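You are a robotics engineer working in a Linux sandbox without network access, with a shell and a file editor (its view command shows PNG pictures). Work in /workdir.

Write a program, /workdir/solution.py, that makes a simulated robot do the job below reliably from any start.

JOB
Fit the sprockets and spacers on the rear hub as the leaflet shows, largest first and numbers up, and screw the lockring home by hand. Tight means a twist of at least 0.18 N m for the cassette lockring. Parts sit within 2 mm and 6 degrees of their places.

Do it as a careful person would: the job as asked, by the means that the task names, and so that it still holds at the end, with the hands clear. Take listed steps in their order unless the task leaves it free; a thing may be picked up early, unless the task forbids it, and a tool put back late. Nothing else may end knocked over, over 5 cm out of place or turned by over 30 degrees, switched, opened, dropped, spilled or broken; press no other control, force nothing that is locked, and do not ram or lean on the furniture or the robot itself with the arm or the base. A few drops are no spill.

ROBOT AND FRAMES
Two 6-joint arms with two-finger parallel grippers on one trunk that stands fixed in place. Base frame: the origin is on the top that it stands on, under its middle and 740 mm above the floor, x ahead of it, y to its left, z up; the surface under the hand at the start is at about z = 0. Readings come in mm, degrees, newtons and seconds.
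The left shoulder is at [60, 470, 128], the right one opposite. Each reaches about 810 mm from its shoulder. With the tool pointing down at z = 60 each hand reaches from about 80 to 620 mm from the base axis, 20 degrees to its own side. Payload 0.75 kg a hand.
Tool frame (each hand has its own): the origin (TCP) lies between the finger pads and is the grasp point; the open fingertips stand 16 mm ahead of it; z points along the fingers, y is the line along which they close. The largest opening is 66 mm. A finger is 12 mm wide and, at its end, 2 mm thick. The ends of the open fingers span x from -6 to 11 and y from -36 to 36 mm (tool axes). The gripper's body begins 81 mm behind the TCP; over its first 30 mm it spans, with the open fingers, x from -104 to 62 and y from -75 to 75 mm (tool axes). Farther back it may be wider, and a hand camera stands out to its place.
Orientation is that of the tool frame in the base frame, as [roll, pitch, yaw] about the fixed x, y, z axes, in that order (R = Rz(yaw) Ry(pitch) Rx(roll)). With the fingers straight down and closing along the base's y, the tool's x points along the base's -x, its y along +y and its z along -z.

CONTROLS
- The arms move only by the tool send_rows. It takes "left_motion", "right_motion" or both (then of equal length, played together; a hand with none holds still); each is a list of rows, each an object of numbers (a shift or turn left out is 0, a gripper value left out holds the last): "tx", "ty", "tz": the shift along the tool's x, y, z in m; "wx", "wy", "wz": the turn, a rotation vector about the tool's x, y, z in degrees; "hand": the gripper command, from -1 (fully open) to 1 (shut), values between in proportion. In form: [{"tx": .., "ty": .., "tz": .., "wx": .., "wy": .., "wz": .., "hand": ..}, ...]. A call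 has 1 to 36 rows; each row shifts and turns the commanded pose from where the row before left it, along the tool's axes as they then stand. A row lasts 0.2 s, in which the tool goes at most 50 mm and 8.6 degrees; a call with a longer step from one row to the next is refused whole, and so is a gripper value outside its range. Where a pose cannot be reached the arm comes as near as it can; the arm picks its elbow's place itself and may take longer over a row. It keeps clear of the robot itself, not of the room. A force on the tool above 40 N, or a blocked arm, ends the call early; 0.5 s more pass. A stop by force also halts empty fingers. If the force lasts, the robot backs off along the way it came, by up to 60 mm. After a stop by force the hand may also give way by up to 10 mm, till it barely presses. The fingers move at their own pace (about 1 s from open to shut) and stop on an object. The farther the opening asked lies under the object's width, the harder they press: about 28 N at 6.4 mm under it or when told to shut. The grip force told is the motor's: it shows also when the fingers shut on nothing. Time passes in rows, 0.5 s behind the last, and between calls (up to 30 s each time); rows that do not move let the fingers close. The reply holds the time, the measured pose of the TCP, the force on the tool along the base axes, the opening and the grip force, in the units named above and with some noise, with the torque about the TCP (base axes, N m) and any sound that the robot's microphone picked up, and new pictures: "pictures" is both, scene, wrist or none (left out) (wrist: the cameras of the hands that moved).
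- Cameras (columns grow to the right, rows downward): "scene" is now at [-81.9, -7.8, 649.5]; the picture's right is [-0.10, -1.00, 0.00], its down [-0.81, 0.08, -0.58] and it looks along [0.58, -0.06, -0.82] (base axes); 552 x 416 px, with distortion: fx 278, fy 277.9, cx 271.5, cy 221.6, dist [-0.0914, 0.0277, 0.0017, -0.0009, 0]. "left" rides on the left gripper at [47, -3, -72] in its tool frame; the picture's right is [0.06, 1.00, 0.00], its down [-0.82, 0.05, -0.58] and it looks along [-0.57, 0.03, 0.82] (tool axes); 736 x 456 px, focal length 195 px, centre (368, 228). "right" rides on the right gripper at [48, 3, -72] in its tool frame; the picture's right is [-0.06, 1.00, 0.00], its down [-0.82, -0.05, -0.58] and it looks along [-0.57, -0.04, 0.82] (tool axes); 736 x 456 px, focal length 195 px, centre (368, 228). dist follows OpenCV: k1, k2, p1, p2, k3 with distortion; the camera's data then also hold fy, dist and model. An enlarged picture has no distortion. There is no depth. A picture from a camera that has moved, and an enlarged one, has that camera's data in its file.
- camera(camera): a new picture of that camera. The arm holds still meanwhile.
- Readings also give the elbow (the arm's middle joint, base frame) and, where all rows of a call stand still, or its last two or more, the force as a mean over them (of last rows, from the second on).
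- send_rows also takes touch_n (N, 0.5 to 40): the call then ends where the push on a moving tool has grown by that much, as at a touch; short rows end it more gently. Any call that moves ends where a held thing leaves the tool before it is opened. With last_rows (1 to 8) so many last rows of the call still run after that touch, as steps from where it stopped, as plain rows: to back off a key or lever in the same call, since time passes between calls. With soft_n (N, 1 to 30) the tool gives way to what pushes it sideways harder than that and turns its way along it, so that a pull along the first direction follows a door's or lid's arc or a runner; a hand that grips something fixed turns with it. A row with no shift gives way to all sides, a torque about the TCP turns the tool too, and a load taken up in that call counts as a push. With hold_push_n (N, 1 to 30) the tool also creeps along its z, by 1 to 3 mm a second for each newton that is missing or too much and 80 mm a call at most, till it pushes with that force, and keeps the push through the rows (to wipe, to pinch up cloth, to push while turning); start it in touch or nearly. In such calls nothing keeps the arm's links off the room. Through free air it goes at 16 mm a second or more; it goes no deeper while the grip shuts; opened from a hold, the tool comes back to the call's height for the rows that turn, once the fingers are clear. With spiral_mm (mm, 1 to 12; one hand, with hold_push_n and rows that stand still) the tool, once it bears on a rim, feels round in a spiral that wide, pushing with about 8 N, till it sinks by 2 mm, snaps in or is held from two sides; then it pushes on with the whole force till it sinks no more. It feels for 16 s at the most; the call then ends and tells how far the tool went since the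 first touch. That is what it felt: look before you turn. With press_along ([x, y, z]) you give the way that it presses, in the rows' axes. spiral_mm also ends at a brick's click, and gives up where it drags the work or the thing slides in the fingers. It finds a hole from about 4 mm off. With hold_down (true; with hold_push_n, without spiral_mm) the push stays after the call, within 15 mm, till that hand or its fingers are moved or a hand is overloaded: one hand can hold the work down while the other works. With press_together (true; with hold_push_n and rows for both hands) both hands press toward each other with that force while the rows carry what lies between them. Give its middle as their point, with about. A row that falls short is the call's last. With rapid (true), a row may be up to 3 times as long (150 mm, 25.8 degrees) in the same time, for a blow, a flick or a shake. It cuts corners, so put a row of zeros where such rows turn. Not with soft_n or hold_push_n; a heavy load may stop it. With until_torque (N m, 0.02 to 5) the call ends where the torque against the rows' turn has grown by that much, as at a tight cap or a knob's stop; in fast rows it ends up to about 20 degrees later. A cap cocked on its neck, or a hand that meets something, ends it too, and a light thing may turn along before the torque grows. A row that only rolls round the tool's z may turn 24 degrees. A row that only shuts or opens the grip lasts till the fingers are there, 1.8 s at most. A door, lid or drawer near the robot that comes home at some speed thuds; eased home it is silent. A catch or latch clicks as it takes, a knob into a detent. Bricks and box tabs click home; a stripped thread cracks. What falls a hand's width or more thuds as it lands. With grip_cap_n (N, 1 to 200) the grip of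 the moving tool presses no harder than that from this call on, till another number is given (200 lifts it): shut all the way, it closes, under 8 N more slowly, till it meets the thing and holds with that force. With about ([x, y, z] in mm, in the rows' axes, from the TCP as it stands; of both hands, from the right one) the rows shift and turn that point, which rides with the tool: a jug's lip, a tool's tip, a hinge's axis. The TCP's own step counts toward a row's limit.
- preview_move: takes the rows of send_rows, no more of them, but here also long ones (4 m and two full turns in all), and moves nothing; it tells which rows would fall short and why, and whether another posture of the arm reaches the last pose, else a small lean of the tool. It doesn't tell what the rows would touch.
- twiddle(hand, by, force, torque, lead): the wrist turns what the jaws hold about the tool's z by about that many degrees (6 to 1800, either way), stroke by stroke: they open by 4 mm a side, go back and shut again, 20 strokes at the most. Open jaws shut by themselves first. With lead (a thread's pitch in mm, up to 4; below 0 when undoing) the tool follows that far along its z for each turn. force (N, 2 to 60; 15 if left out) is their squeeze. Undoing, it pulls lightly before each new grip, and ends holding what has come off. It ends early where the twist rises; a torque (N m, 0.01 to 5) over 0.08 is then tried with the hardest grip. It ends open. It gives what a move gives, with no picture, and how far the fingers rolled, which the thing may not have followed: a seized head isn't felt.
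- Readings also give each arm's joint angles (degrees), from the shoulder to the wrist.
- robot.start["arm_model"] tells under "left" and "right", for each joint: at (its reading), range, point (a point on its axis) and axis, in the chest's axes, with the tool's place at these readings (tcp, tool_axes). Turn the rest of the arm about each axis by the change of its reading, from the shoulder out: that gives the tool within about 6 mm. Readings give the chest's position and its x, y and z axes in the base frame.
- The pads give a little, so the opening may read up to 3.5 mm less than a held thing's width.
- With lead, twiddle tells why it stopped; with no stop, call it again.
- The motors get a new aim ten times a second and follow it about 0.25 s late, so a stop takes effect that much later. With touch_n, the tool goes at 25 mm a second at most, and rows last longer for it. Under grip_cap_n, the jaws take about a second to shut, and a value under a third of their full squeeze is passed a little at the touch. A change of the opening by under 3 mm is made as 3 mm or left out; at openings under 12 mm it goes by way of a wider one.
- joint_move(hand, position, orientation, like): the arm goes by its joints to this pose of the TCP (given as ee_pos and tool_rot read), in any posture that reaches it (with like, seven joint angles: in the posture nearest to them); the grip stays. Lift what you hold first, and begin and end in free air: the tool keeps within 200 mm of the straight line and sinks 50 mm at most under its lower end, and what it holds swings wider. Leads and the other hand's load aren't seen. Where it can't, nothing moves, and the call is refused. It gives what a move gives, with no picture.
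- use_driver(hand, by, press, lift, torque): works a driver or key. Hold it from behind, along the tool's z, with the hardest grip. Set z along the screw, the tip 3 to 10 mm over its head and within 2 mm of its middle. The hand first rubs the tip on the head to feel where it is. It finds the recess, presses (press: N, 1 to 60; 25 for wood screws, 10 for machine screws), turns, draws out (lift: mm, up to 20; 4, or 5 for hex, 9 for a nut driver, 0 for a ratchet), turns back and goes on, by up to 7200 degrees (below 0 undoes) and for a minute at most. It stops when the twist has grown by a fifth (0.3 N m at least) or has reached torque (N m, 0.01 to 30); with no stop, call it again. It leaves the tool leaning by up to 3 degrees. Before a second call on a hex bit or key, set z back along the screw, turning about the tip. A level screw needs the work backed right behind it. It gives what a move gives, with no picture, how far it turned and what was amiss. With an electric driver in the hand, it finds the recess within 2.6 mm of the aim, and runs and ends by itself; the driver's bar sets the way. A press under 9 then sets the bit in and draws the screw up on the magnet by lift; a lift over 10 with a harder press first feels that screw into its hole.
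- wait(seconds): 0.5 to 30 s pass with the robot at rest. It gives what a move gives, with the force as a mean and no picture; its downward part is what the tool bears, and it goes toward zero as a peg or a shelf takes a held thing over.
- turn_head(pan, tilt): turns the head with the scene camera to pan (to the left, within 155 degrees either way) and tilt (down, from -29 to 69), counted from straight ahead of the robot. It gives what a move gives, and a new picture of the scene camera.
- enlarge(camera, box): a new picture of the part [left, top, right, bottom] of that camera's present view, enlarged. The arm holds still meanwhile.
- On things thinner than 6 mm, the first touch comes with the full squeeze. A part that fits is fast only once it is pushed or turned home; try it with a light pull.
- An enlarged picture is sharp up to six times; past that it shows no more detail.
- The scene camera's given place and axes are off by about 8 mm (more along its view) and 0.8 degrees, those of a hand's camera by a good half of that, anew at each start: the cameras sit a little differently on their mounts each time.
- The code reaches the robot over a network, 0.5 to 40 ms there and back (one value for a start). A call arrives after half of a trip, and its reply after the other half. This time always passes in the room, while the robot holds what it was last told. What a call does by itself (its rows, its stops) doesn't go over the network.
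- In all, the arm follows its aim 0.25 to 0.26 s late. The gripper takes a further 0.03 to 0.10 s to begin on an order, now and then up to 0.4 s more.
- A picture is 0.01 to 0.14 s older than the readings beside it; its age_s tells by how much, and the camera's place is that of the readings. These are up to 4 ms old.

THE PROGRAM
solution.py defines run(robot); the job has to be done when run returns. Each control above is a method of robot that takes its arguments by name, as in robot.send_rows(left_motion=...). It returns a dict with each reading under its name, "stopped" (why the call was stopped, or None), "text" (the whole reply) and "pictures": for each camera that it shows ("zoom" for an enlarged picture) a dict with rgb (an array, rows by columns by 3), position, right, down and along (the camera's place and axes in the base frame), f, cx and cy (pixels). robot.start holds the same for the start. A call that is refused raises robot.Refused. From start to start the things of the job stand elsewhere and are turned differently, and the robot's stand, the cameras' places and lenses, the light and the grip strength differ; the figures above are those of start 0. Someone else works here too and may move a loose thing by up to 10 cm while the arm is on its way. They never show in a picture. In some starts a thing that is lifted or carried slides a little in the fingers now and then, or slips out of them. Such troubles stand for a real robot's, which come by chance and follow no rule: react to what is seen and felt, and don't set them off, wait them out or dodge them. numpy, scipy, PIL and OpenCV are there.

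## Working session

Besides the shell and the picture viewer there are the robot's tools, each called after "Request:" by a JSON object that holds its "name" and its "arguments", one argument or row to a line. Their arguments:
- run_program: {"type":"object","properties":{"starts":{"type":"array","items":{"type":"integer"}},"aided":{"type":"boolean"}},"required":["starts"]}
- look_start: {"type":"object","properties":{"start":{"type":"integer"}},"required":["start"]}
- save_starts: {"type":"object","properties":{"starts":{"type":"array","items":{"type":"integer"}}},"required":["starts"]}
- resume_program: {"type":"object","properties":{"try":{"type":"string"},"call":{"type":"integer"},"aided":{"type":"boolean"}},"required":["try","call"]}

Start 0 reads:
clock: 0.0
left_ee_pos: [279.3, 72.1, 296.5]
left_tool_rot: [179.2, -0.4, 179.8]
left_force: [0.9, -0.6, 0.0]
left_moment: [0.02, 0.02, 0.02]
left_opening: 66.1
left_gripper_force: 0.2
left_joint angles: [61.1, 25.8, 0.0, 39.8, 0.0, 115.3, 60.8]
left_elbow: [149.1, 309.1, 371.7]
right_ee_pos: [318.6, -150.3, 267.2]
right_tool_rot: [-179.4, -0.6, -179.6]
right_force: [0.8, 0.5, -0.3]
right_moment: [-0.05, -0.04, 0.01]
right_opening: 66.1
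right_gripper_force: 0.0
right_joint angles: [51.0, 11.9, 0.0, 67.1, 0.1, 102.0, 50.6]
right_elbow: [136.2, -377.1, 408.9]
chest position: [-0.2, 0.0, 128.1]
chest axes: [[1.0, 0.0004, 0.0], [-0.0004, 1.0, 0.0], [0.0, 0.0, 1.0]]
head pan, tilt: [-5.6, 54.7]
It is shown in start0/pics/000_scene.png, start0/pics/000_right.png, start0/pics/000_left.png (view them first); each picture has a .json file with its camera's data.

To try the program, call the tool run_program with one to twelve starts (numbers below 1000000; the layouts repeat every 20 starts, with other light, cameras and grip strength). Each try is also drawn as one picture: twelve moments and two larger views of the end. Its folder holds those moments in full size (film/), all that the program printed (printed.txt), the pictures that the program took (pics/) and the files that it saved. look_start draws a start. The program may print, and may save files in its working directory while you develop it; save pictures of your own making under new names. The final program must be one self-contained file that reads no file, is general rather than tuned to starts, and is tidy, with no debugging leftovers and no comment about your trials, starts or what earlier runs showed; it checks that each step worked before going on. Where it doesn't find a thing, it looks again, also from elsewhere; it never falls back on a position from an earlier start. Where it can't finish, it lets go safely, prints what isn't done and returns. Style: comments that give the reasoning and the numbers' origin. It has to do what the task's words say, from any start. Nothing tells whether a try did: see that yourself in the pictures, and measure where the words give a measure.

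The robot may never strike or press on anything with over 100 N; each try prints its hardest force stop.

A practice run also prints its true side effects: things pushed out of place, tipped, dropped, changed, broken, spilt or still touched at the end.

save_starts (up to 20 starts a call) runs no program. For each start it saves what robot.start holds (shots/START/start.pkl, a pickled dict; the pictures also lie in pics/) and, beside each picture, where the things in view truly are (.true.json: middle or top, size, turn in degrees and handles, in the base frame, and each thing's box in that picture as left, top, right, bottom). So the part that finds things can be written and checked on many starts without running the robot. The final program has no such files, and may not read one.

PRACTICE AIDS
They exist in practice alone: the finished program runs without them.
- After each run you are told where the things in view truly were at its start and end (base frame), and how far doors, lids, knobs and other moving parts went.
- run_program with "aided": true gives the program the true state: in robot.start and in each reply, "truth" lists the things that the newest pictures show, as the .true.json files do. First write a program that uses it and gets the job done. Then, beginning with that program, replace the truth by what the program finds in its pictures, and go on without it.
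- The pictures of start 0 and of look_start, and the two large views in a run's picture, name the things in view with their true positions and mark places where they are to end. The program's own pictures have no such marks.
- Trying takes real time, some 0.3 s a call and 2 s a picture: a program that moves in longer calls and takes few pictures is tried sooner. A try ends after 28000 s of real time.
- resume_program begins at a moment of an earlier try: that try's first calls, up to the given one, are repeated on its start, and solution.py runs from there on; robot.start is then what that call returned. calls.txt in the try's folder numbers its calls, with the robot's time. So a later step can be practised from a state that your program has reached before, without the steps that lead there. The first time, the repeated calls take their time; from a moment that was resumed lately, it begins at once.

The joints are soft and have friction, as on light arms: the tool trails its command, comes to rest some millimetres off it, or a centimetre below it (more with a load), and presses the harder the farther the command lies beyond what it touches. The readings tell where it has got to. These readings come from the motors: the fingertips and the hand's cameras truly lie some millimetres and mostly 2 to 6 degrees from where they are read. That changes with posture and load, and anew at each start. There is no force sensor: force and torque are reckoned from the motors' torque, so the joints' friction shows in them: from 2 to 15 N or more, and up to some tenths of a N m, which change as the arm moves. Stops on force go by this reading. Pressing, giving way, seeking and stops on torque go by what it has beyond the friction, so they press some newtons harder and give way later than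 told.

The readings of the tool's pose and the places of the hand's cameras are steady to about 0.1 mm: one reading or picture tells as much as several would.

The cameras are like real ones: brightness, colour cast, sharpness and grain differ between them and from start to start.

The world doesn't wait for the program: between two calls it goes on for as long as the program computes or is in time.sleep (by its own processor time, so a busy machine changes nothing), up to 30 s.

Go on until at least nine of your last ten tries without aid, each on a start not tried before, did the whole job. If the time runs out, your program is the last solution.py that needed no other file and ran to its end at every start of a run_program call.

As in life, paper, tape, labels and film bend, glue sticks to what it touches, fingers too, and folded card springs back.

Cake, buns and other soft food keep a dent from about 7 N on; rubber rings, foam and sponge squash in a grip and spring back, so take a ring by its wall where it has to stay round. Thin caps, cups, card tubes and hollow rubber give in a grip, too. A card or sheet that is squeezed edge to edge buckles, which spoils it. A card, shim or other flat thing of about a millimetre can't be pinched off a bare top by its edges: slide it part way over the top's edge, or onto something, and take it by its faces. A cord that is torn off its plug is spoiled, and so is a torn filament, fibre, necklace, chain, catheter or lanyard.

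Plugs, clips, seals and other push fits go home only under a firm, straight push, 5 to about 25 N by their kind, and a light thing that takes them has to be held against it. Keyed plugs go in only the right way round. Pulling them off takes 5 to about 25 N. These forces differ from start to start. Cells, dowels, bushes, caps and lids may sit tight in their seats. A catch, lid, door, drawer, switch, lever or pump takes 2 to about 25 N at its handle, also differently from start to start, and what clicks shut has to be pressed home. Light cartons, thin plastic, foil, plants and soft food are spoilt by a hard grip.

```bash
cd /workdir && ls -laR . | head -50 && cat start0/pics/*.json; nproc; free -g; python3 -V
```

```text
.:
total 16
drwxr-xr-x  4 agent agent 4096 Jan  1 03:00 .
drwxr-xr-x 22 root  root  4096 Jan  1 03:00 ..
drwxr-xr-x  2 agent agent 4096 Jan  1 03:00 pics
drwxr-xr-x  3 agent agent 4096 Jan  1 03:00 start0

./pics:
total 8
drwxr-xr-x 2 agent agent 4096 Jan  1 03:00 .
drwxr-xr-x 4 agent agent 4096 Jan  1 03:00 ..

./start0:
total 12
drwxr-xr-x 3 agent agent 4096 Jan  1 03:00 .
drwxr-xr-x 4 agent agent 4096 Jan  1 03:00 ..
drwxr-xr-x 2 agent agent 4096 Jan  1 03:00 pics

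./start0/pics:
total 1308
drwxr-xr-x 2 agent agent   4096 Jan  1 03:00 .
drwxr-xr-x 3 agent agent   4096 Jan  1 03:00 ..
-rw-r--r-- 1 agent agent    192 Jan  1  1970 000_left.json
-rw-r--r-- 1 agent agent 424738 Jan  1  1970 000_left.png
-rw-r--r-- 1 agent agent    197 Jan  1  1970 000_right.json
-rw-r--r-- 1 agent agent 558608 Jan  1  1970 000_right.png
-rw-r--r-- 1 agent agent    272 Jan  1  1970 000_scene.json
-rw-r--r-- 1 agent agent 328809 Jan  1  1970 000_scene.png
{"position": [231.5, 67.4, 368.2], "right": [-0.0553, 0.9984, 0.0131], "down": [0.8208, 0.0379, 0.57], "along": [0.5685, 0.0424, -0.8215], "f": 195.2, "cx": 368.0, "cy": 228.0, "age_s": 0.018}{"position": [272.1, -146.8, 339.3], "right": [0.0533, 0.9985, -0.0125], "down": [0.8229, -0.0369, 0.5671], "along": [0.5657, -0.0406, -0.8235], "f": 195.2, "cx": 368.0, "cy": 228.0, "age_s": 0.04}{"position": [-81.9, -7.8, 649.5], "right": [-0.0976, -0.9952, 0.0], "down": [-0.8121, 0.0796, -0.578], "along": [0.5752, -0.0564, -0.816], "f": 278.0, "cx": 271.5, "cy": 221.6, "fy": 277.9, "dist": [-0.0914, 0.0277, 0.0017, -0.0009, 0], "model": "radial", "age_s": 0.036}2
               total        used        free      shared  buff/cache   available
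Mem:               3           0           3           0           0           3
Swap:              0           0           0
Python 3.13.15
```

View /workdir/start0/pics/000_scene.png

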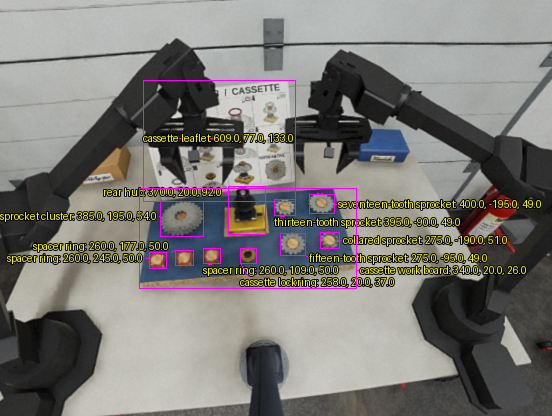

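View /workdir/start0/pics/000_right.png

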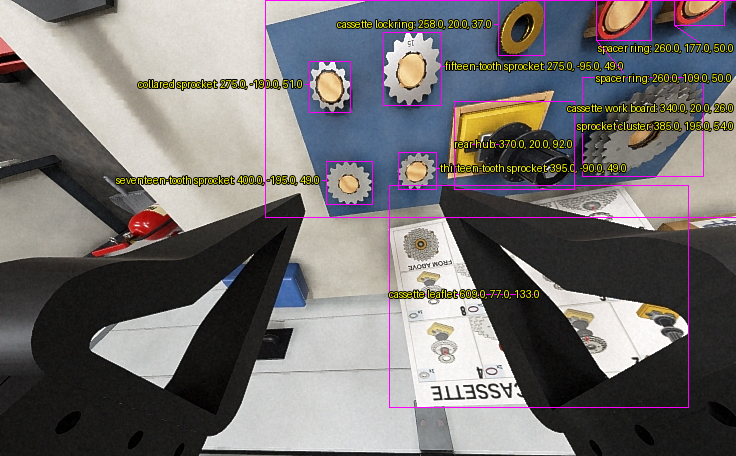

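View /workdir/start0/pics/000_left.png

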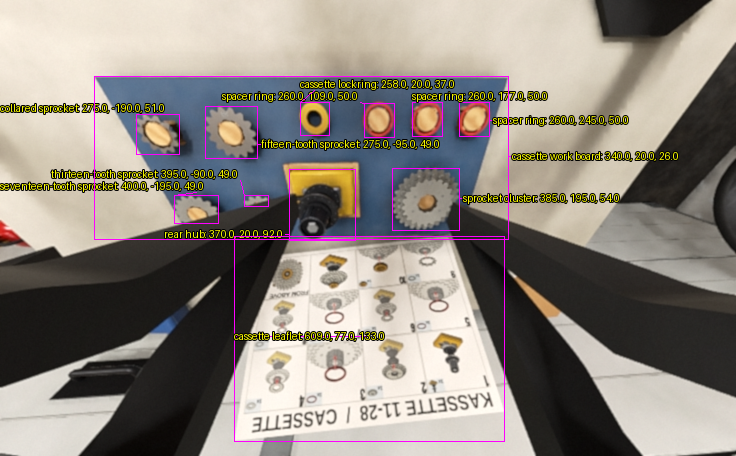

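Request:
{"name": "save_starts", "arguments": {
  "starts": [0,1,2,3,4,5,6,7,8,9,10,11,12,13,14,15,16,17,18,19]
}}

```text
shots/0: start.pkl, pics/000_scene.true.json, pics/000_right.true.json, pics/000_left.true.json
shots/1: start.pkl, pics/000_scene.true.json, pics/000_right.true.json, pics/000_left.true.json
shots/2: start.pkl, pics/000_scene.true.json, pics/000_right.true.json, pics/000_left.true.json
shots/3: start.pkl, pics/000_scene.true.json, pics/000_right.true.json, pics/000_left.true.json
shots/4: start.pkl, pics/000_scene.true.json, pics/000_right.true.json, pics/000_left.true.json
shots/5: start.pkl, pics/000_scene.true.json, pics/000_right.true.json, pics/000_left.true.json
shots/6: start.pkl, pics/000_scene.true.json, pics/000_right.true.json, pics/000_left.true.json
shots/7: start.pkl, pics/000_scene.true.json, pics/000_right.true.json, pics/000_left.true.json
shots/8: start.pkl, pics/000_scene.true.json, pics/000_right.true.json, pics/000_left.true.json
shots/9: start.pkl, pics/000_scene.true.json, pics/000_right.true.json, pics/000_left.true.json
shots/10: start.pkl, pics/000_scene.true.json, pics/000_right.true.json, pics/000_left.true.json
shots/11: start.pkl, pics/000_scene.true.json, pics/000_right.true.json, pics/000_left.true.json
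shots/12: start.pkl, pics/000_scene.true.json, pics/000_right.true.json, pics/000_left.true.json
shots/13: start.pkl, pics/000_scene.true.json, pics/000_right.true.json, pics/000_left.true.json
shots/14: start.pkl, pics/000_scene.true.json, pics/000_right.true.json, pics/000_left.true.json
shots/15: start.pkl, pics/000_scene.true.json, pics/000_right.true.json, pics/000_left.true.json
shots/16: start.pkl, pics/000_scene.true.json, pics/000_right.true.json, pics/000_left.true.json
shots/17: start.pkl, pics/000_scene.true.json, pics/000_right.true.json, pics/000_left.true.json
shots/18: start.pkl, pics/000_scene.true.json, pics/000_right.true.json, pics/000_left.true.json
shots/19: start.pkl, pics/000_scene.true.json, pics/000_right.true.json, pics/000_left.true.json
```

Request:
{"name": "look_start", "arguments": {
  "start": 1
}}

```text
clock: 0.0
left_ee_pos: [295.6, 194.6, 267.8]
left_tool_rot: [179.4, -0.5, 179.9]
left_force: [0.0, -0.9, -0.2]
left_moment: [0.01, 0.03, 0.02]
left_opening: 66.0
left_gripper_force: 0.0
left_joint angles: [49.5, 1.7, 0.0, 80.4, 0.0, 98.7, 49.3]
left_elbow: [104.1, 417.9, 426.0]
right_ee_pos: [281.1, -66.3, 266.3]
right_tool_rot: [-179.3, -0.5, -179.7]
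right_force: [-0.2, -0.8, -0.1]
right_moment: [-0.01, -0.02, -0.02]
right_opening: 66.0
right_gripper_force: 0.1
right_joint angles: [61.2, 24.1, 0.0, 48.8, 0.1, 108.1, 60.9]
right_elbow: [145.1, -315.0, 378.0]
chest position: [0.2, -0.1, 127.9]
chest axes: [[1.0, 0.0004, 0.0], [-0.0004, 1.0, 0.0], [0.0, 0.0, 1.0]]
head pan, tilt: [-2.3, 51.6]
pictures: runs/002_start1/pics/000_scene.png, runs/002_start1/pics/000_right.png, runs/002_start1/pics/000_left.png
```

```bash
cd /workdir && cat shots/0/pics/000_scene.true.json; echo; python3 -c "
import pickle
s=pickle.load(open('shots/0/start.pkl','rb'))
for k,v in s.items():
    if k=='pictures':
        for c,p in v.items(): print(c,{a:(b if a!='rgb' else b.shape) for a,b in p.items()})
    else: print(k,':',v)
"; pip list 2>/dev/null
```

```text
{"time_s": 0.0, "things": [{"name": "sprocket cluster", "centre": [385.0, 195.0, 54.0], "size": [115.0, 115.0, 12.0], "yaw": -90.0, "tilt": 0, "foot_top_z": [48.0, 60.0], "box": [160, 201, 203, 236]}, {"name": "spacer ring", "centre": [260.0, 245.0, 50.0], "size": [42.0, 42.0, 3.0], "yaw": -90.0, "tilt": 0, "foot_top_z": [48.0, 51.0], "box": [149, 252, 166, 268]}, {"name": "seventeen-tooth sprocket", "centre": [400.0, -195.0, 49.0], "size": [71.0, 71.0, 2.0], "yaw": -90.0, "tilt": 0, "foot_top_z": [48.0, 50.0], "box": [309, 194, 334, 213]}, {"name": "spacer ring", "centre": [260.0, 177.0, 50.0], "size": [42.0, 42.0, 3.0], "yaw": -90.0, "tilt": 0, "foot_top_z": [48.0, 51.0], "box": [175, 250, 193, 265]}, {"name": "fifteen-tooth sprocket", "centre": [275.0, -95.0, 49.0], "size": [63.0, 63.0, 2.0], "yaw": -90.0, "tilt": 0, "foot_top_z": [48.0, 50.0], "box": [280, 233, 305, 255]}, {"name": "spacer ring", "centre": [260.0, 109.0, 50.0], "size": [42.0, 42.0, 3.0], "yaw": -90.0, "tilt":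 0, "foot_top_z": [48.0, 51.0], "box": [203, 248, 220, 263]}, {"name": "thirteen-tooth sprocket", "centre": [395.0, -90.0, 49.0], "size": [55.0, 55.0, 2.0], "yaw": -90.0, "tilt": 0, "foot_top_z": [48.0, 50.0], "box": [274, 199, 295, 215]}, {"name": "collared sprocket", "centre": [275.0, -190.0, 51.0], "size": [47.0, 47.0, 5.0], "yaw": -90.0, "tilt": 0, "foot_top_z": [48.0, 53.0], "box": [320, 232, 339, 248]}, {"name": "cassette lockring", "centre": [258.0, 20.0, 37.0], "size": [39.0, 39.0, 14.0], "yaw": -90.0, "tilt": 0, "foot_top_z": [30.0, 44.0], "box": [240, 248, 256, 263]}, {"name": "rear hub", "centre": [370.0, 20.0, 92.0], "size": [100.0, 80.0, 123.0], "yaw": -90.0, "tilt": 0, "foot_top_z": [30.0, 153.0], "box": [228, 186, 265, 234]}, {"name": "cassette work board", "centre": [340.0, 20.0, 26.0], "size": [540.0, 260.0, 52.0], "yaw": -90.0, "tilt": 0, "foot_top_z": [0.0, 52.0], "box": [139, 188, 356, 288]}, {"name": "cassette leaflet", "centre": [609.0, 77.0, 133.0], "size": [420.0, 193.0, 265.0], "yaw": -84.0, "tilt": 0, "foot_top_z": [0.0, 265.0], "box": [143, 80, 295, 201]}]}
stopped : None
text : clock: 0.0
left_ee_pos: [279.3, 72.1, 296.5]
left_tool_rot: [179.2, -0.4, 179.8]
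left_force: [0.9, -0.6, 0.0]
left_moment: [0.02, 0.02, 0.02]
left_opening: 66.1
left_gripper_force: 0.2
left_joint angles: [61.1, 25.8, 0.0, 39.8, 0.0, 115.3, 60.8]
left_elbow: [149.1, 309.1, 371.7]
right_ee_pos: [318.6, -150.3, 267.2]
right_tool_rot: [-179.4, -0.6, -179.6]
right_force: [0.8, 0.5, -0.3]
right_moment: [-0.05, -0.04, 0.01]
right_opening: 66.1
right_gripper_force: 0.0
right_joint angles: [51.0, 11.9, 0.0, 67.1, 0.1, 102.0, 50.6]
right_elbow: [136.2, -377.1, 408.9]
chest position: [-0.2, 0.0, 128.1]
chest axes: [[1.0, 0.0004, 0.0], [-0.0004, 1.0, 0.0], [0.0, 0.0, 1.0]]
head pan, tilt: [-5.6, 54.7]
clock : 0.0
left_ee_pos : [279.3, 72.1, 296.5]
left_tool_rot : [179.2, -0.4, 179.8]
left_force : [0.9, -0.6, 0.0]
left_moment : [0.02, 0.02, 0.02]
left_opening : 66.1
left_gripper_force : 0.2
left_joint angles : [61.1, 25.8, 0.0, 39.8, 0.0, 115.3, 60.8]
left_elbow : [149.1, 309.1, 371.7]
right_ee_pos : [318.6, -150.3, 267.2]
right_tool_rot : [-179.4, -0.6, -179.6]
right_force : [0.8, 0.5, -0.3]
right_moment : [-0.05, -0.04, 0.01]
right_opening : 66.1
right_gripper_force : 0.0
right_joint angles : [51.0, 11.9, 0.0, 67.1, 0.1, 102.0, 50.6]
right_elbow : [136.2, -377.1, 408.9]
chest position : [-0.2, 0.0, 128.1]
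chest axes : [[1.0, 0.0004, 0.0], [-0.0004, 1.0, 0.0], [0.0, 0.0, 1.0]]
head pan, tilt : [-5.6, 54.7]
scene {'position': array([-81.9,  -7.8, 649.5]), 'right': array([-0.0976, -0.9952,  0.    ]), 'down': array([-0.8121,  0.0796, -0.578 ]), 'along': array([ 0.5752, -0.0564, -0.816 ]), 'f': 278.0, 'cx': 271.5, 'cy': 221.6, 'fy': 277.9, 'dist': array([-0.0914,  0.0277,  0.0017, -0.0009,  0.    ]), 'model': 'radial', 'age_s': 0.036, 'rgb': (416, 552, 3)}
right {'position': array([ 272.1, -146.8,  339.3]), 'right': array([ 0.0533,  0.9985, -0.0125]), 'down': array([ 0.8229, -0.0369,  0.5671]), 'along': array([ 0.5657, -0.0406, -0.8235]), 'f': 195.2, 'cx': 368.0, 'cy': 228.0, 'age_s': 0.04, 'rgb': (456, 736, 3)}
left {'position': array([231.5,  67.4, 368.2]), 'right': array([-0.0553,  0.9984,  0.0131]), 'down': array([0.8208, 0.0379, 0.57  ]), 'along': array([ 0.5685,  0.0424, -0.8215]), 'f': 195.2, 'cx': 368.0, 'cy': 228.0, 'age_s': 0.018, 'rgb': (456, 736, 3)}
arm_model : {'left': {'at': [61.15, 25.84, 0.0, 39.76, 0.0, 115.3, 60.84], 'range': [[-175.0, 175.0], [-104.0, 70.0], [0.0, 0.0], [2.0, 178.0], [-175.0, 175.0], [-105.0, 126.0], [-175.0, 175.0]], 'point': [[60.0, 470.0, -48.0], [60.0, 470.0, 0.0], [60.0, 470.0, 0.0], [149.0, 308.5, 244.1], [236.9, 149.0, 326.7], [280.8, 69.2, 368.0], [280.0, 70.7, 263.3]], 'axis': [[0.0, 0.0, -1.0], [0.8759, 0.4826, 0.0], [0.0, 0.0, 0.0], [0.8759, 0.4826, 0.0], [-0.4394, 0.7976, -0.4131], [0.8759, 0.4825, -0.0001], [0.0076, -0.0137, 0.9999]], 'slides': [False, False, False, False, False, False, False], 'tcp': [279.3, 72.0, 168.3], 'tool_axes': [[-1.0, 0.0046, 0.0069], [0.0047, 0.9999, 0.0136], [-0.0068, 0.0137, -0.9999]]}, 'right': {'at': [50.98, 11.86, 0.0, 67.09, 0.09, 101.96, 50.61], 'range': [[-175.0, 175.0], [-104.0, 70.0], [0.0,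 0.0], [2.0, 178.0], [-175.0, 175.0], [-105.0, 126.0], [-175.0, 175.0]], 'point': [[60.0, -470.0, -48.0], [60.0, -470.0, 0.0], [60.0, -470.0, 0.0], [135.5, -376.8, 281.4], [259.1, -224.3, 319.7], [320.9, -148.1, 338.9], [319.7, -149.3, 234.2]], 'axis': [[0.0, 0.0, 1.0], [-0.7769, 0.6296, 0.0], [0.0, 0.0, 0.0], [-0.7769, 0.6296, 0.0], [0.6179, 0.7625, 0.1917], [-0.7771, 0.6293, 0.0015], [-0.0111, -0.0114, -0.9999]], 'slides': [False, False, False, False, False, False, False], 'tcp': [318.7, -150.3, 139.2], 'tool_axes': [[-0.9999, -0.0059, 0.0104], [-0.006, 0.9999, -0.0113], [-0.0103, -0.0114, -0.9999]]}}
```

```bash
cd /workdir && python3 -c "
import pickle,numpy as np
from PIL import Image
for part in range(2):
    W=Image.new('RGB',(552*4,416*3))
    for i in range(10):
        s=pickle.load(open(f'shots/{part*10+i}/start.pkl','rb'))
        W.paste(Image.fromarray(s['pictures']['scene']['rgb']),(552*(i%4),416*(i//4)))
    W.save(f'/tmp/m{part}.png')
"
```

```text
(no output)
```

View /tmp/m0.png

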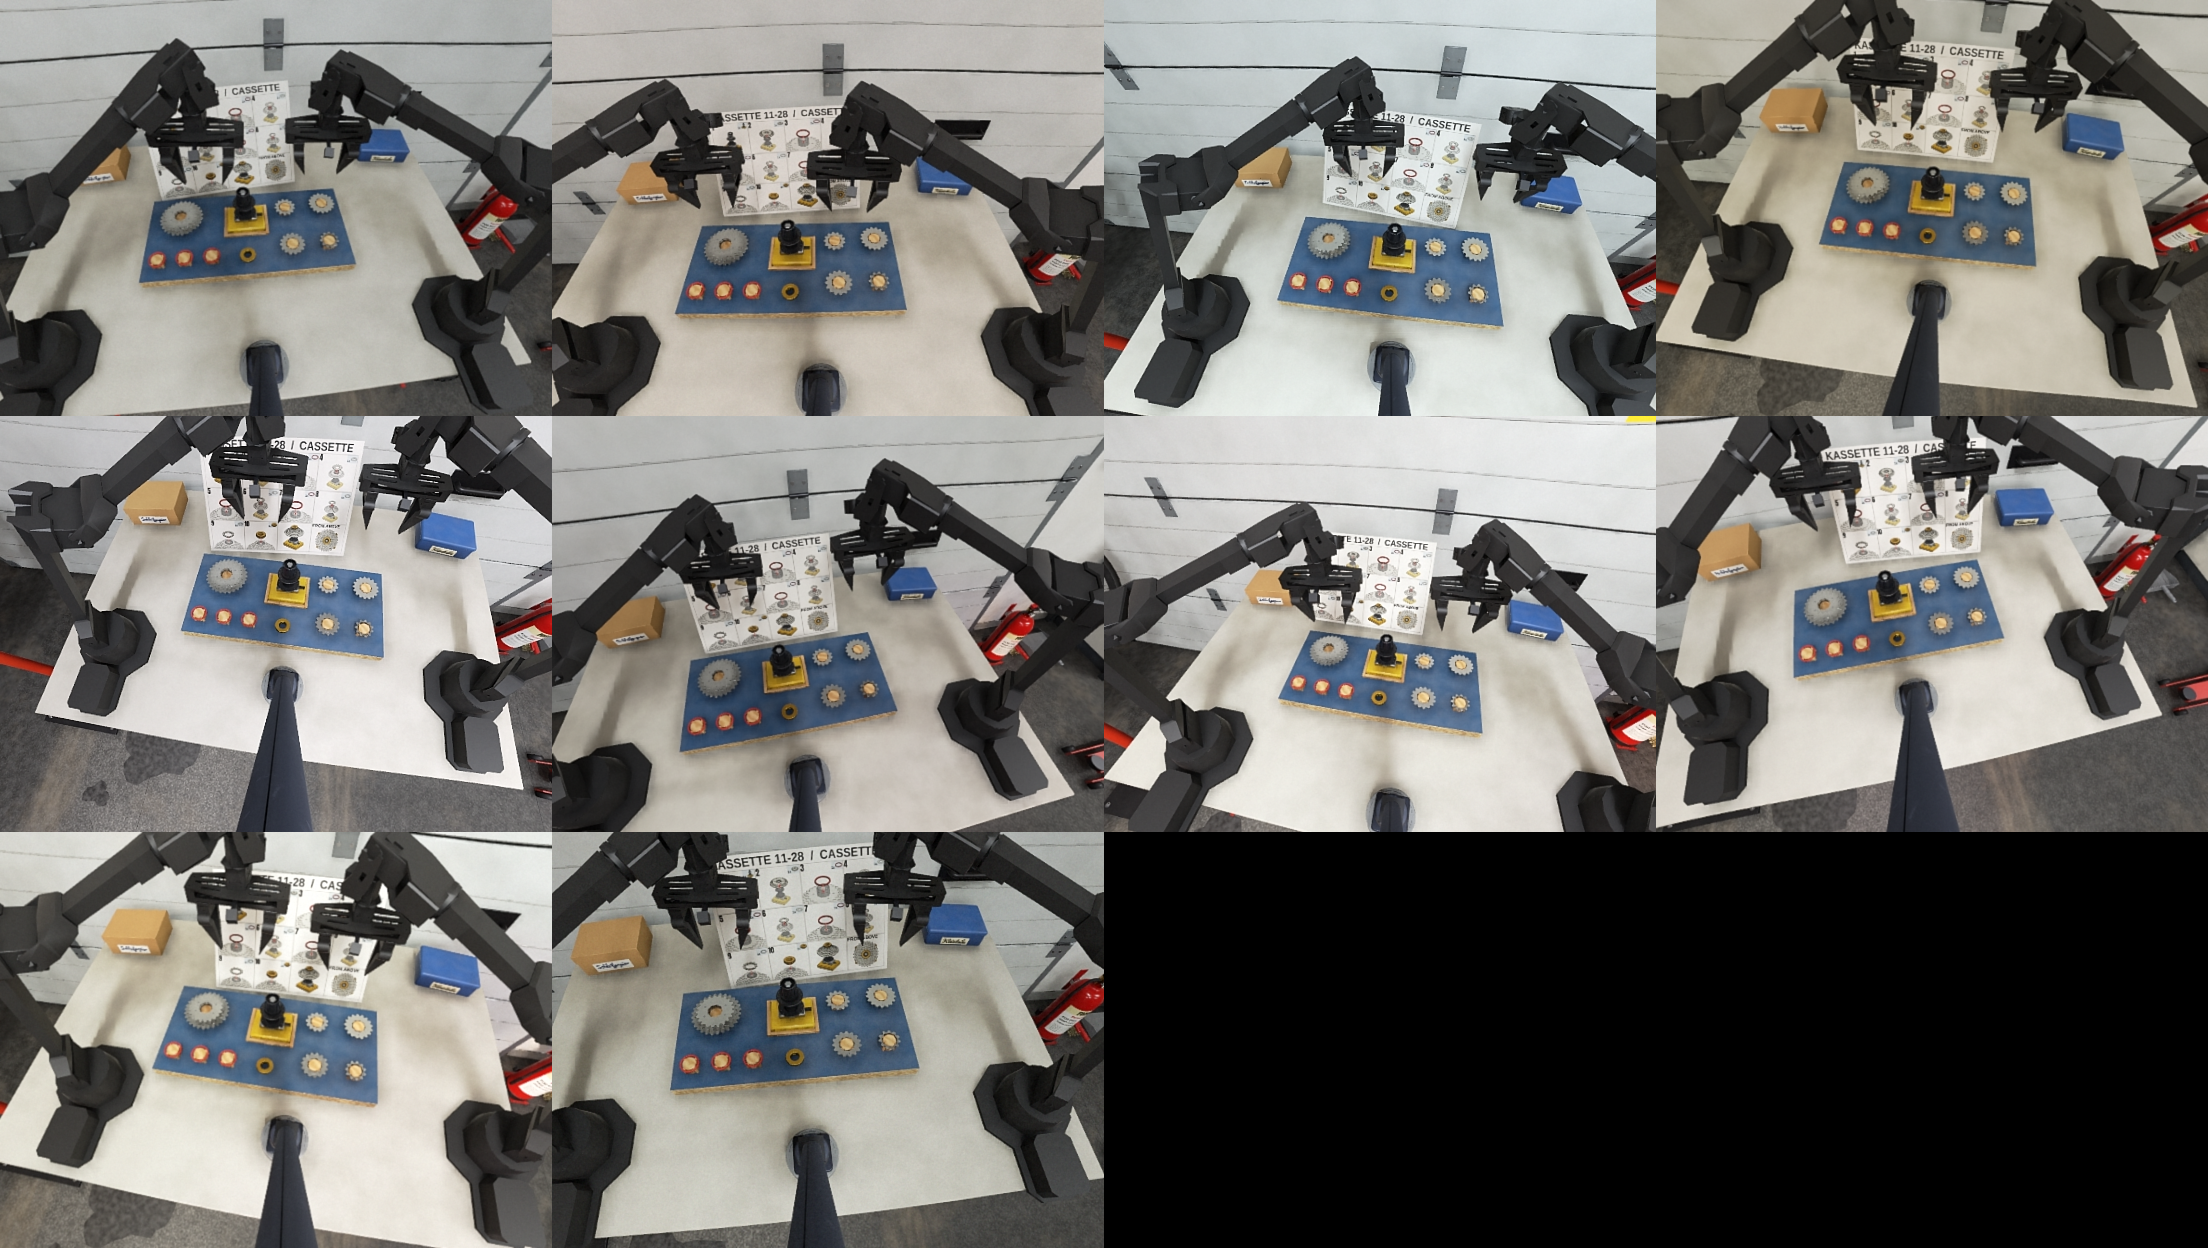

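```bash
cd /workdir && python3 -c "
import json,numpy as np
for i in range(20):
    T=json.load(open(f'shots/{i}/pics/000_scene.true.json'))['things']
    b=[t for t in T if 'board' in t['name']][0]
    a=np.radians(b['yaw']+90);R=np.array([[np.cos(a),np.sin(a)],[-np.sin(a),np.cos(a)]])
    print(i,b['centre'],b['yaw'],'|',' '.join('%s(%.0f,%.0f,%.0f;%d)'%(t['name'][:4],*(R@(np.array(t['centre'][:2])-b['centre'][:2])),t['centre'][2],t['yaw']-b['yaw']) for t in T if t is not b))
"
```

```text
0 [340.0, 20.0, 26.0] -90.0 | spro(45,175,54;0) spac(-80,225,50;0) seve(60,-215,49;0) spac(-80,157,50;0) fift(-65,-115,49;0) spac(-80,89,50;0) thir(55,-110,49;0) coll(-65,-210,51;0) cass(-82,0,37;0) rear(30,0,92;0) cass(269,57,133;6)
1 [290.0, 70.0, 26.0] -90.0 | spro(45,175,54;0) spac(-80,225,50;0) seve(60,-215,49;0) spac(-80,157,50;0) fift(-65,-115,49;0) spac(-80,89,50;0) thir(55,-110,49;0) coll(-65,-210,51;0) cass(-82,0,37;0) rear(30,0,92;0) cass(292,20,133;3)
2 [240.0, 20.0, 26.0] -90.0 | spro(45,175,54;0) spac(-80,225,50;0) seve(60,-215,49;0) spac(-80,157,50;0) fift(-65,-115,49;0) spac(-80,89,50;0) thir(55,-110,49;0) coll(-65,-210,51;0) cass(-82,0,37;0) rear(30,0,92;0) cass(275,19,133;-8)
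3 [240.0, 20.0, 26.0] -90.0 | spro(45,175,54;0) spac(-80,225,50;0) seve(60,-215,49;0) spac(-80,157,50;0) fift(-65,-115,49;0) spac(-80,89,50;0) thir(55,-110,49;0) coll(-65,-210,51;0) cass(-82,0,37;0) rear(30,0,92;0) cass(292,39,133;-1)
4 [240.0, 20.0, 26.0] -90.0 | spro(45,175,54;0) spac(-80,225,50;0) seve(60,-215,49;0) spac(-80,157,50;0) fift(-65,-115,49;0) spac(-80,89,50;0) thir(55,-110,49;0) coll(-65,-210,51;0) cass(-82,0,37;0) rear(30,0,92;0) cass(277,59,133;5)
5 [240.0, 20.0, 26.0] -90.0 | spro(45,175,54;0) spac(-80,225,50;0) seve(60,-215,49;0) spac(-80,157,50;0) fift(-65,-115,49;0) spac(-80,89,50;0) thir(55,-110,49;0) coll(-65,-210,51;0) cass(-82,0,37;0) rear(30,0,92;0) cass(262,29,133;1)
6 [340.0, 70.0, 26.0] -90.0 | spro(45,175,54;0) spac(-80,225,50;0) seve(60,-215,49;0) spac(-80,157,50;0) fift(-65,-115,49;0) spac(-80,89,50;0) thir(55,-110,49;0) coll(-65,-210,51;0) cass(-82,0,37;0) rear(30,0,92;0) cass(299,108,133;-1)
7 [240.0, 20.0, 26.0] -90.0 | spro(45,175,54;0) spac(-80,225,50;0) seve(60,-215,49;0) spac(-80,157,50;0) fift(-65,-115,49;0) spac(-80,89,50;0) thir(55,-110,49;0) coll(-65,-210,51;0) cass(-82,0,37;0) rear(30,0,92;0) cass(291,-96,133;-5)
8 [240.0, 70.0, 26.0] -90.0 | spro(45,175,54;0) spac(-80,225,50;0) seve(60,-215,49;0) spac(-80,157,50;0) fift(-65,-115,49;0) spac(-80,89,50;0) thir(55,-110,49;0) coll(-65,-210,51;0) cass(-82,0,37;0) rear(30,0,92;0) cass(261,-20,133;2)
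9 [290.0, 20.0, 26.0] -90.0 | spro(45,175,54;0) spac(-80,225,50;0) seve(60,-215,49;0) spac(-80,157,50;0) fift(-65,-115,49;0) spac(-80,89,50;0) thir(55,-110,49;0) coll(-65,-210,51;0) cass(-82,0,37;0) rear(30,0,92;0) cass(264,-47,133;5)
10 [240.0, 20.0, 26.0] -90.0 | spro(45,175,54;0) spac(-80,225,50;0) seve(60,-215,49;0) spac(-80,157,50;0) fift(-65,-115,49;0) spac(-80,89,50;0) thir(55,-110,49;0) coll(-65,-210,51;0) cass(-82,0,37;0) rear(30,0,92;0) cass(290,-85,133;10)
11 [240.0, 70.0, 26.0] -90.0 | spro(45,175,54;0) spac(-80,225,50;0) seve(60,-215,49;0) spac(-80,157,50;0) fift(-65,-115,49;0) spac(-80,89,50;0) thir(55,-110,49;0) coll(-65,-210,51;0) cass(-82,0,37;0) rear(30,0,92;0) cass(295,-35,133;5)
12 [290.0, 70.0, 26.0] -90.0 | spro(45,175,54;0) spac(-80,225,50;0) seve(60,-215,49;0) spac(-80,157,50;0) fift(-65,-115,49;0) spac(-80,89,50;0) thir(55,-110,49;0) coll(-65,-210,51;0) cass(-82,0,37;0) rear(30,0,92;0) cass(292,103,133;5)
13 [240.0, 20.0, 26.0] -90.0 | spro(45,175,54;0) spac(-80,225,50;0) seve(60,-215,49;0) spac(-80,157,50;0) fift(-65,-115,49;0) spac(-80,89,50;0) thir(55,-110,49;0) coll(-65,-210,51;0) cass(-82,0,37;0) rear(30,0,92;0) cass(277,-87,133;-1)
14 [240.0, 20.0, 26.0] -90.0 | spro(45,175,54;0) spac(-80,225,50;0) seve(60,-215,49;0) spac(-80,157,50;0) fift(-65,-115,49;0) spac(-80,89,50;0) thir(55,-110,49;0) coll(-65,-210,51;0) cass(-82,0,37;0) rear(30,0,92;0) cass(274,84,133;3)
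15 [340.0, 20.0, 26.0] -90.0 | spro(45,175,54;0) spac(-80,225,50;0) seve(60,-215,49;0) spac(-80,157,50;0) fift(-65,-115,49;0) spac(-80,89,50;0) thir(55,-110,49;0) coll(-65,-210,51;0) cass(-82,0,37;0) rear(30,0,92;0) cass(318,-78,133;-2)
16 [340.0, 20.0, 26.0] -90.0 | spro(45,175,54;0) spac(-80,225,50;0) seve(60,-215,49;0) spac(-80,157,50;0) fift(-65,-115,49;0) spac(-80,89,50;0) thir(55,-110,49;0) coll(-65,-210,51;0) cass(-82,0,37;0) rear(30,0,92;0) cass(269,27,133;5)
17 [240.0, 20.0, 26.0] -90.0 | spro(45,175,54;0) spac(-80,225,50;0) seve(60,-215,49;0) spac(-80,157,50;0) fift(-65,-115,49;0) spac(-80,89,50;0) thir(55,-110,49;0) coll(-65,-210,51;0) cass(-82,0,37;0) rear(30,0,92;0) cass(275,-50,133;7) spar(320,-485,28;-6)
18 [240.0, 20.0, 26.0] -90.0 | spro(45,175,54;0) spac(-80,225,50;0) seve(60,-215,49;0) spac(-80,157,50;0) fift(-65,-115,49;0) spac(-80,89,50;0) thir(55,-110,49;0) coll(-65,-210,51;0) cass(-82,0,37;0) rear(30,0,92;0) cass(267,-88,133;3)
19 [240.0, 20.0, 26.0] -90.0 | spro(45,175,54;0) spac(-80,225,50;0) seve(60,-215,49;0) spac(-80,157,50;0) fift(-65,-115,49;0) spac(-80,89,50;0) thir(55,-110,49;0) coll(-65,-210,51;0) cass(-82,0,37;0) rear(30,0,92;0) cass(281,113,133;5)
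```

```bash
mkdir -p /workdir/dev && cd /workdir && cat > dev/base.py <<'EOF'
import numpy as np, cv2, pickle, time
from scipy.spatial.transform import Rotation as Rot
np.set_printoptions(precision=2, suppress=True, linewidth=160)

def rot_of(rpy):
    return Rot.from_euler('xyz', rpy, degrees=True).as_matrix()
def down(yaw=0.0, pitch=0.0):
    # fingers down, camera on the robot's side for yaw 0
    return Rot.from_euler('z', yaw, degrees=True).as_matrix() @ Rot.from_euler('y', pitch, degrees=True).as_matrix() @ np.diag([-1.0, 1.0, -1.0])

class Bot:
    def __init__(s, robot):
        s.r = robot; s.last = robot.start; s.log = []
    def pose(s, h):
        return np.array(s.last[h + '_ee_pos'], float), rot_of(s.last[h + '_tool_rot'])
    def call(s, name, **k):
        s.last = getattr(s.r, name)(**k)
        return s.last
    def rows(s, h, p, R, step=40., turn=8., n=None, frm=None):
        p0, R0 = frm if frm is not None else s.pose(h)
        rv = Rot.from_matrix(R0.T @ R).as_rotvec(degrees=True)
        if n is None:
            n = int(max(1, np.ceil(np.linalg.norm(p - p0) / step), np.ceil(np.linalg.norm(rv) / turn)))
        out = []
        for i in range(n):
            Ri = R0 @ Rot.from_rotvec(rv * i / n, degrees=True).as_matrix()
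            t = Ri.T @ (p - p0) / n / 1000
            out.append(dict(tx=t[0], ty=t[1], tz=t[2], wx=rv[0] / n, wy=rv[1] / n, wz=rv[2] / n))
        return out
    def go(s, h, p, R, hand=None, step=40., **k):
        rows = s.rows(h, np.array(p, float), R, step)
        if hand is not None: rows[0]['hand'] = hand
        while rows:
            r = s.call('send_rows', **{h + '_motion': rows[:36]}, **k); rows = rows[36:]
        q, Q = s.pose(h)
        print(h, 'go', np.array(p, float), 'err', q - p, 'rot', Rot.from_matrix(Q @ R.T).as_rotvec(degrees=True), 'F', r[h + '_force'], r['stopped'])
        return r
    def save(s, name, r):
        s.log.append((name, r))
        pickle.dump(s.log, open('log.pkl', 'wb'))
EOF
cat > dev/e1.py <<'EOF'
def run(robot):
    b = Bot(robot)
    print([m for m in dir(robot) if not m.startswith('_')])
    print(robot.start.get('truth'))
    r = b.go('left', [250, 330, 250], down())
    print(r['text'])
    b.go('right', [250, -330, 250], down())
    r = b.call('camera', camera='scene'); b.save('scene', r)
    print(r['text'])
    for box in ([135,70,305,205],[140,75,225,145],[215,75,300,145],[140,135,225,205],[215,135,300,205],[135,185,250,290],[245,185,360,275],[215,175,280,240]):
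        r = b.call('enlarge', camera='scene', box=box); b.save('z', r)
    print(r['text']); print({k:(v if k!='rgb' else v.shape) for k,v in r['pictures']['zoom'].items()})
    for name,p in (('17',[400,-195,110]),('13',[395,-90,110]),('15',[275,-95,110]),('11',[275,-190,110]),('lock',[258,20,110]),('hub',[370,20,210])):
        if name=='hub': b.go('right', [258,20,210], down())
        b.go('right', np.array(p)+[0,0,0], down())
        r = b.call('camera', camera='right'); b.save(name, r)
        r = b.call('enlarge', camera='right', box=[298,130,438,250]); b.save(name+'z', r)
    b.go('right', [250, -330, 250], down())
    for name,p in (('cl',[385,195,130]),('sp',[260,177,110])):
        b.go('left', np.array(p)+[0,0,0], down())
        r = b.call('camera', camera='left'); b.save(name, r)
        r = b.call('enlarge', camera='left', box=[268,110,468,270]); b.save(name+'z', r)
EOF
cat dev/base.py dev/e1.py > solution.py
```

```text
(no output)
```

Request:
{"name": "run_program", "arguments": {
  "starts": [0],
  "aided": true
}}

```text
start 0: the program crashed; ended at 4 s after 11 calls; force stops 0; side effects: none; picture: runs/003_start0/film.png
truly, at the start (base frame, mm): sprocket cluster middle [385.0, 195.0, 54.0], turned -90.0 degrees; spacer ring middle [260.0, 245.0, 50.0], turned -90.0 degrees; seventeen-tooth sprocket middle [400.0, -195.0, 49.0], turned -90.0 degrees; spacer ring middle [260.0, 177.0, 50.0], turned -90.0 degrees; fifteen-tooth sprocket middle [275.0, -95.0, 49.0], turned -90.0 degrees; spacer ring middle [260.0, 109.0, 50.0], turned -90.0 degrees; thirteen-tooth sprocket middle [395.0, -90.0, 49.0], turned -90.0 degrees; collared sprocket middle [275.0, -190.0, 51.0], turned -90.0 degrees; cassette lockring middle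 [258.0, 20.0, 37.0], turned -90.0 degrees; rear hub middle [370.0, 20.0, 92.0], turned -90.0 degrees; cassette work board middle [340.0, 20.0, 26.0], turned -90.0 degrees; cassette leaflet middle [609.0, 77.0, 133.0], turned -84.0 degrees
truly, at the end (base frame, mm): sprocket cluster middle [385.0, 195.0, 54.0], turned -90.0 degrees; spacer ring middle [260.0, 245.0, 50.0], turned -90.0 degrees; seventeen-tooth sprocket middle [400.0, -195.0, 49.0], turned -90.0 degrees; spacer ring middle [260.0, 177.0, 50.0], turned -90.0 degrees; fifteen-tooth sprocket middle [275.0, -95.0, 49.0], turned -90.0 degrees; spacer ring middle [260.0, 109.0, 50.0], turned -90.0 degrees; thirteen-tooth sprocket middle [395.0, -90.0, 49.0], turned -90.0 degrees; collared sprocket middle [275.0, -190.0, 51.0], turned -90.0 degrees; cassette lockring middle [258.0, 20.0, 37.0], turned -90.0 degrees; rear hub middle [370.0, 20.0, 92.0], turned -90.0 degrees; cassette work board middle [340.0, 20.0, 26.0], turned -90.0 degrees
lt': 0, 'foot_top_z': [30.0, 44.0]}, {'name': 'rear hub', 'centre': [370.0, 20.0, 92.0], 'size': [100.0, 80.0, 123.0], 'yaw': -90.0, 'tilt': 0, 'foot_top_z': [30.0, 153.0]}, {'name': 'cassette work board', 'centre': [340.0, 20.0, 26.0], 'size': [540.0, 260.0, 52.0], 'yaw': -90.0, 'tilt': 0, 'foot_top_z': [0.0, 52.0]}, {'name': 'cassette leaflet', 'centre': [609.0, 77.0, 133.0], 'size': [420.0, 193.0, 265.0], 'yaw': -84.0, 'tilt': 0, 'foot_top_z': [0.0, 265.0]}]
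left go [250. 330. 250.] err [ 0.  -1.4 -1.5] rot [-0.3  0.1  0.1] F [3.5, -2.2, 2.8] None
clock: 2.0
left_ee_pos: [250.0, 328.6, 248.5]
left_tool_rot: [-179.7, -0.1, -179.9]
left_force: [3.5, -2.2, 2.8]
left_moment: [0.17, 0.14, -0.01]
left_opening: 66.1
left_gripper_force: 0.1
left_joint angles: [36.4, -23.0, 0.0, 109.0, 0.3, 94.0, 36.4]
left_elbow: [10.0, 507.0, 426.9]
right_ee_pos: [318.5, -150.3, 267.3]
right_tool_rot: [-179.4, -0.6, -179.7]
right_force: [-1.1, -1.8, -0.3]
right_moment: [-0.04, -0.05, -0.02]
right_opening: 66.1
right_gripper_force: 0.2
right_joint angles: [51.0, 11.9, 0.0, 67.1, 0.1, 102.0, 50.6]
right_elbow: [136.2, -377.1, 408.9]
left joints allow a turn about the tool's z of: [210.0, -140.0]
chest position: [-0.2, 0.0, 128.1]
chest axes: [[1.0, 0.0, 0.0], [0.0, 1.0, 0.0], [0.0, 0.0, 1.0]]
head pan, tilt: [-5.6, 54.7]
right go [ 250. -330.  250.] err [ 2.4  1.7 -0.6] rot [ 0.3  0.1 -0.1] F [2.7, 2.3, 2.6] None
taken
6.38 times; it has an f, cx and cy of its own
{'position': array([-81.9,  -7.7, 649.5]), 'right': array([-0.1, -1. ,  0. ]), 'down': array([-0.81,  0.08, -0.58]), 'along': array([ 0.58, -0.06, -0.82]), 'f': 1773.5, 'cx': 430.0, 'cy': 299.2, 'age_s': 0.025, 'rgb': (417, 552, 3)}
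Traceback (most recent call last):
  File "solution.py", line 55, in run
    b.go('right', np.array(p)+[0,0,0], down())
    ~~~~^^^^^^^^^^^^^^^^^^^^^^^^^^^^^^^^^^^^^^
  File "solution.py", line 31, in go
    rows = s.rows(h, np.array(p, float), R, step)
  File "solution.py", line 20, in rows
    p0, R0 = frm if frm is not None else s.pose(h)
                                         ~~~~~~^^^
  File "solution.py", line 15, in pose
    return np.array(s.last[h + '_ee_pos'], float), rot_of(s.last[h + '_tool_rot'])
                    ~~~~~~^^^^^^^^^^^^^^^
KeyError: 'right_ee_pos'
```

```bash
cd /workdir && python3 - <<'EOF'
s=open('dev/base.py').read()
s=s.replace("""        s.last = getattr(s.r, name)(**k)
        return s.last""","""        r = getattr(s.r, name)(**k)
        if 'left_ee_pos' in r: s.last = r
        else: r = {**{a: v for a, v in s.last.items() if a != 'truth'}, **r}
        return r""")
open('dev/base.py','w').write(s)
EOF
cat dev/base.py dev/e1.py > solution.py; ls -R runs/003_start0; head -c 600 runs/003_start0/printed.txt; cat runs/003_start0/calls.txt
```

```text
runs/003_start0:
calls.txt
film
film.png
log.pkl
pics
printed.txt
solution.py

runs/003_start0/film:
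00_0s.png
01_0s.png
02_0s.png
03_3s.png
04_3s.png
05_3s.png
06_3s.png
07_3s.png
08_3s.png
09_4s.png
10_4s.png
11_4s.png

runs/003_start0/pics:
000_left.json
000_left.png
000_right.json
000_right.png
000_scene.json
000_scene.png
003_scene.json
003_scene.png
004_zoom.json
004_zoom.png
005_zoom.json
005_zoom.png
006_zoom.json
006_zoom.png
007_zoom.json
007_zoom.png
008_zoom.json
008_zoom.png
009_zoom.json
009_zoom.png
010_zoom.json
010_zoom.png
011_zoom.json
011_zoom.png
['Refused', 'start']
[{'name': 'sprocket cluster', 'centre': [385.0, 195.0, 54.0], 'size': [115.0, 115.0, 12.0], 'yaw': -90.0, 'tilt': 0, 'foot_top_z': [48.0, 60.0]}, {'name': 'spacer ring', 'centre': [260.0, 245.0, 50.0], 'size': [42.0, 42.0, 3.0], 'yaw': -90.0, 'tilt': 0, 'foot_top_z': [48.0, 51.0]}, {'name': 'seventeen-tooth sprocket', 'centre': [400.0, -195.0, 49.0], 'size': [71.0, 71.0, 2.0], 'yaw': -90.0, 'tilt': 0, 'foot_top_z': [48.0, 50.0]}, {'name': 'spacer ring', 'centre': [260.0, 177.0, 50.0], 'size': [42.0, 42.0, 3.0], 'yaw': -90.0, 'tilt': 0, 'foot_top_z': [48.0, 51.0]}, {'name':1 2.0 s send_rows
2 3.5 s send_rows
3 3.5 s camera
4 3.5 s enlarge
5 3.5 s enlarge
6 3.5 s enlarge
7 3.5 s enlarge
8 3.6 s enlarge
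9 3.6 s enlarge
10 3.6 s enlarge
11 3.6 s enlarge
```

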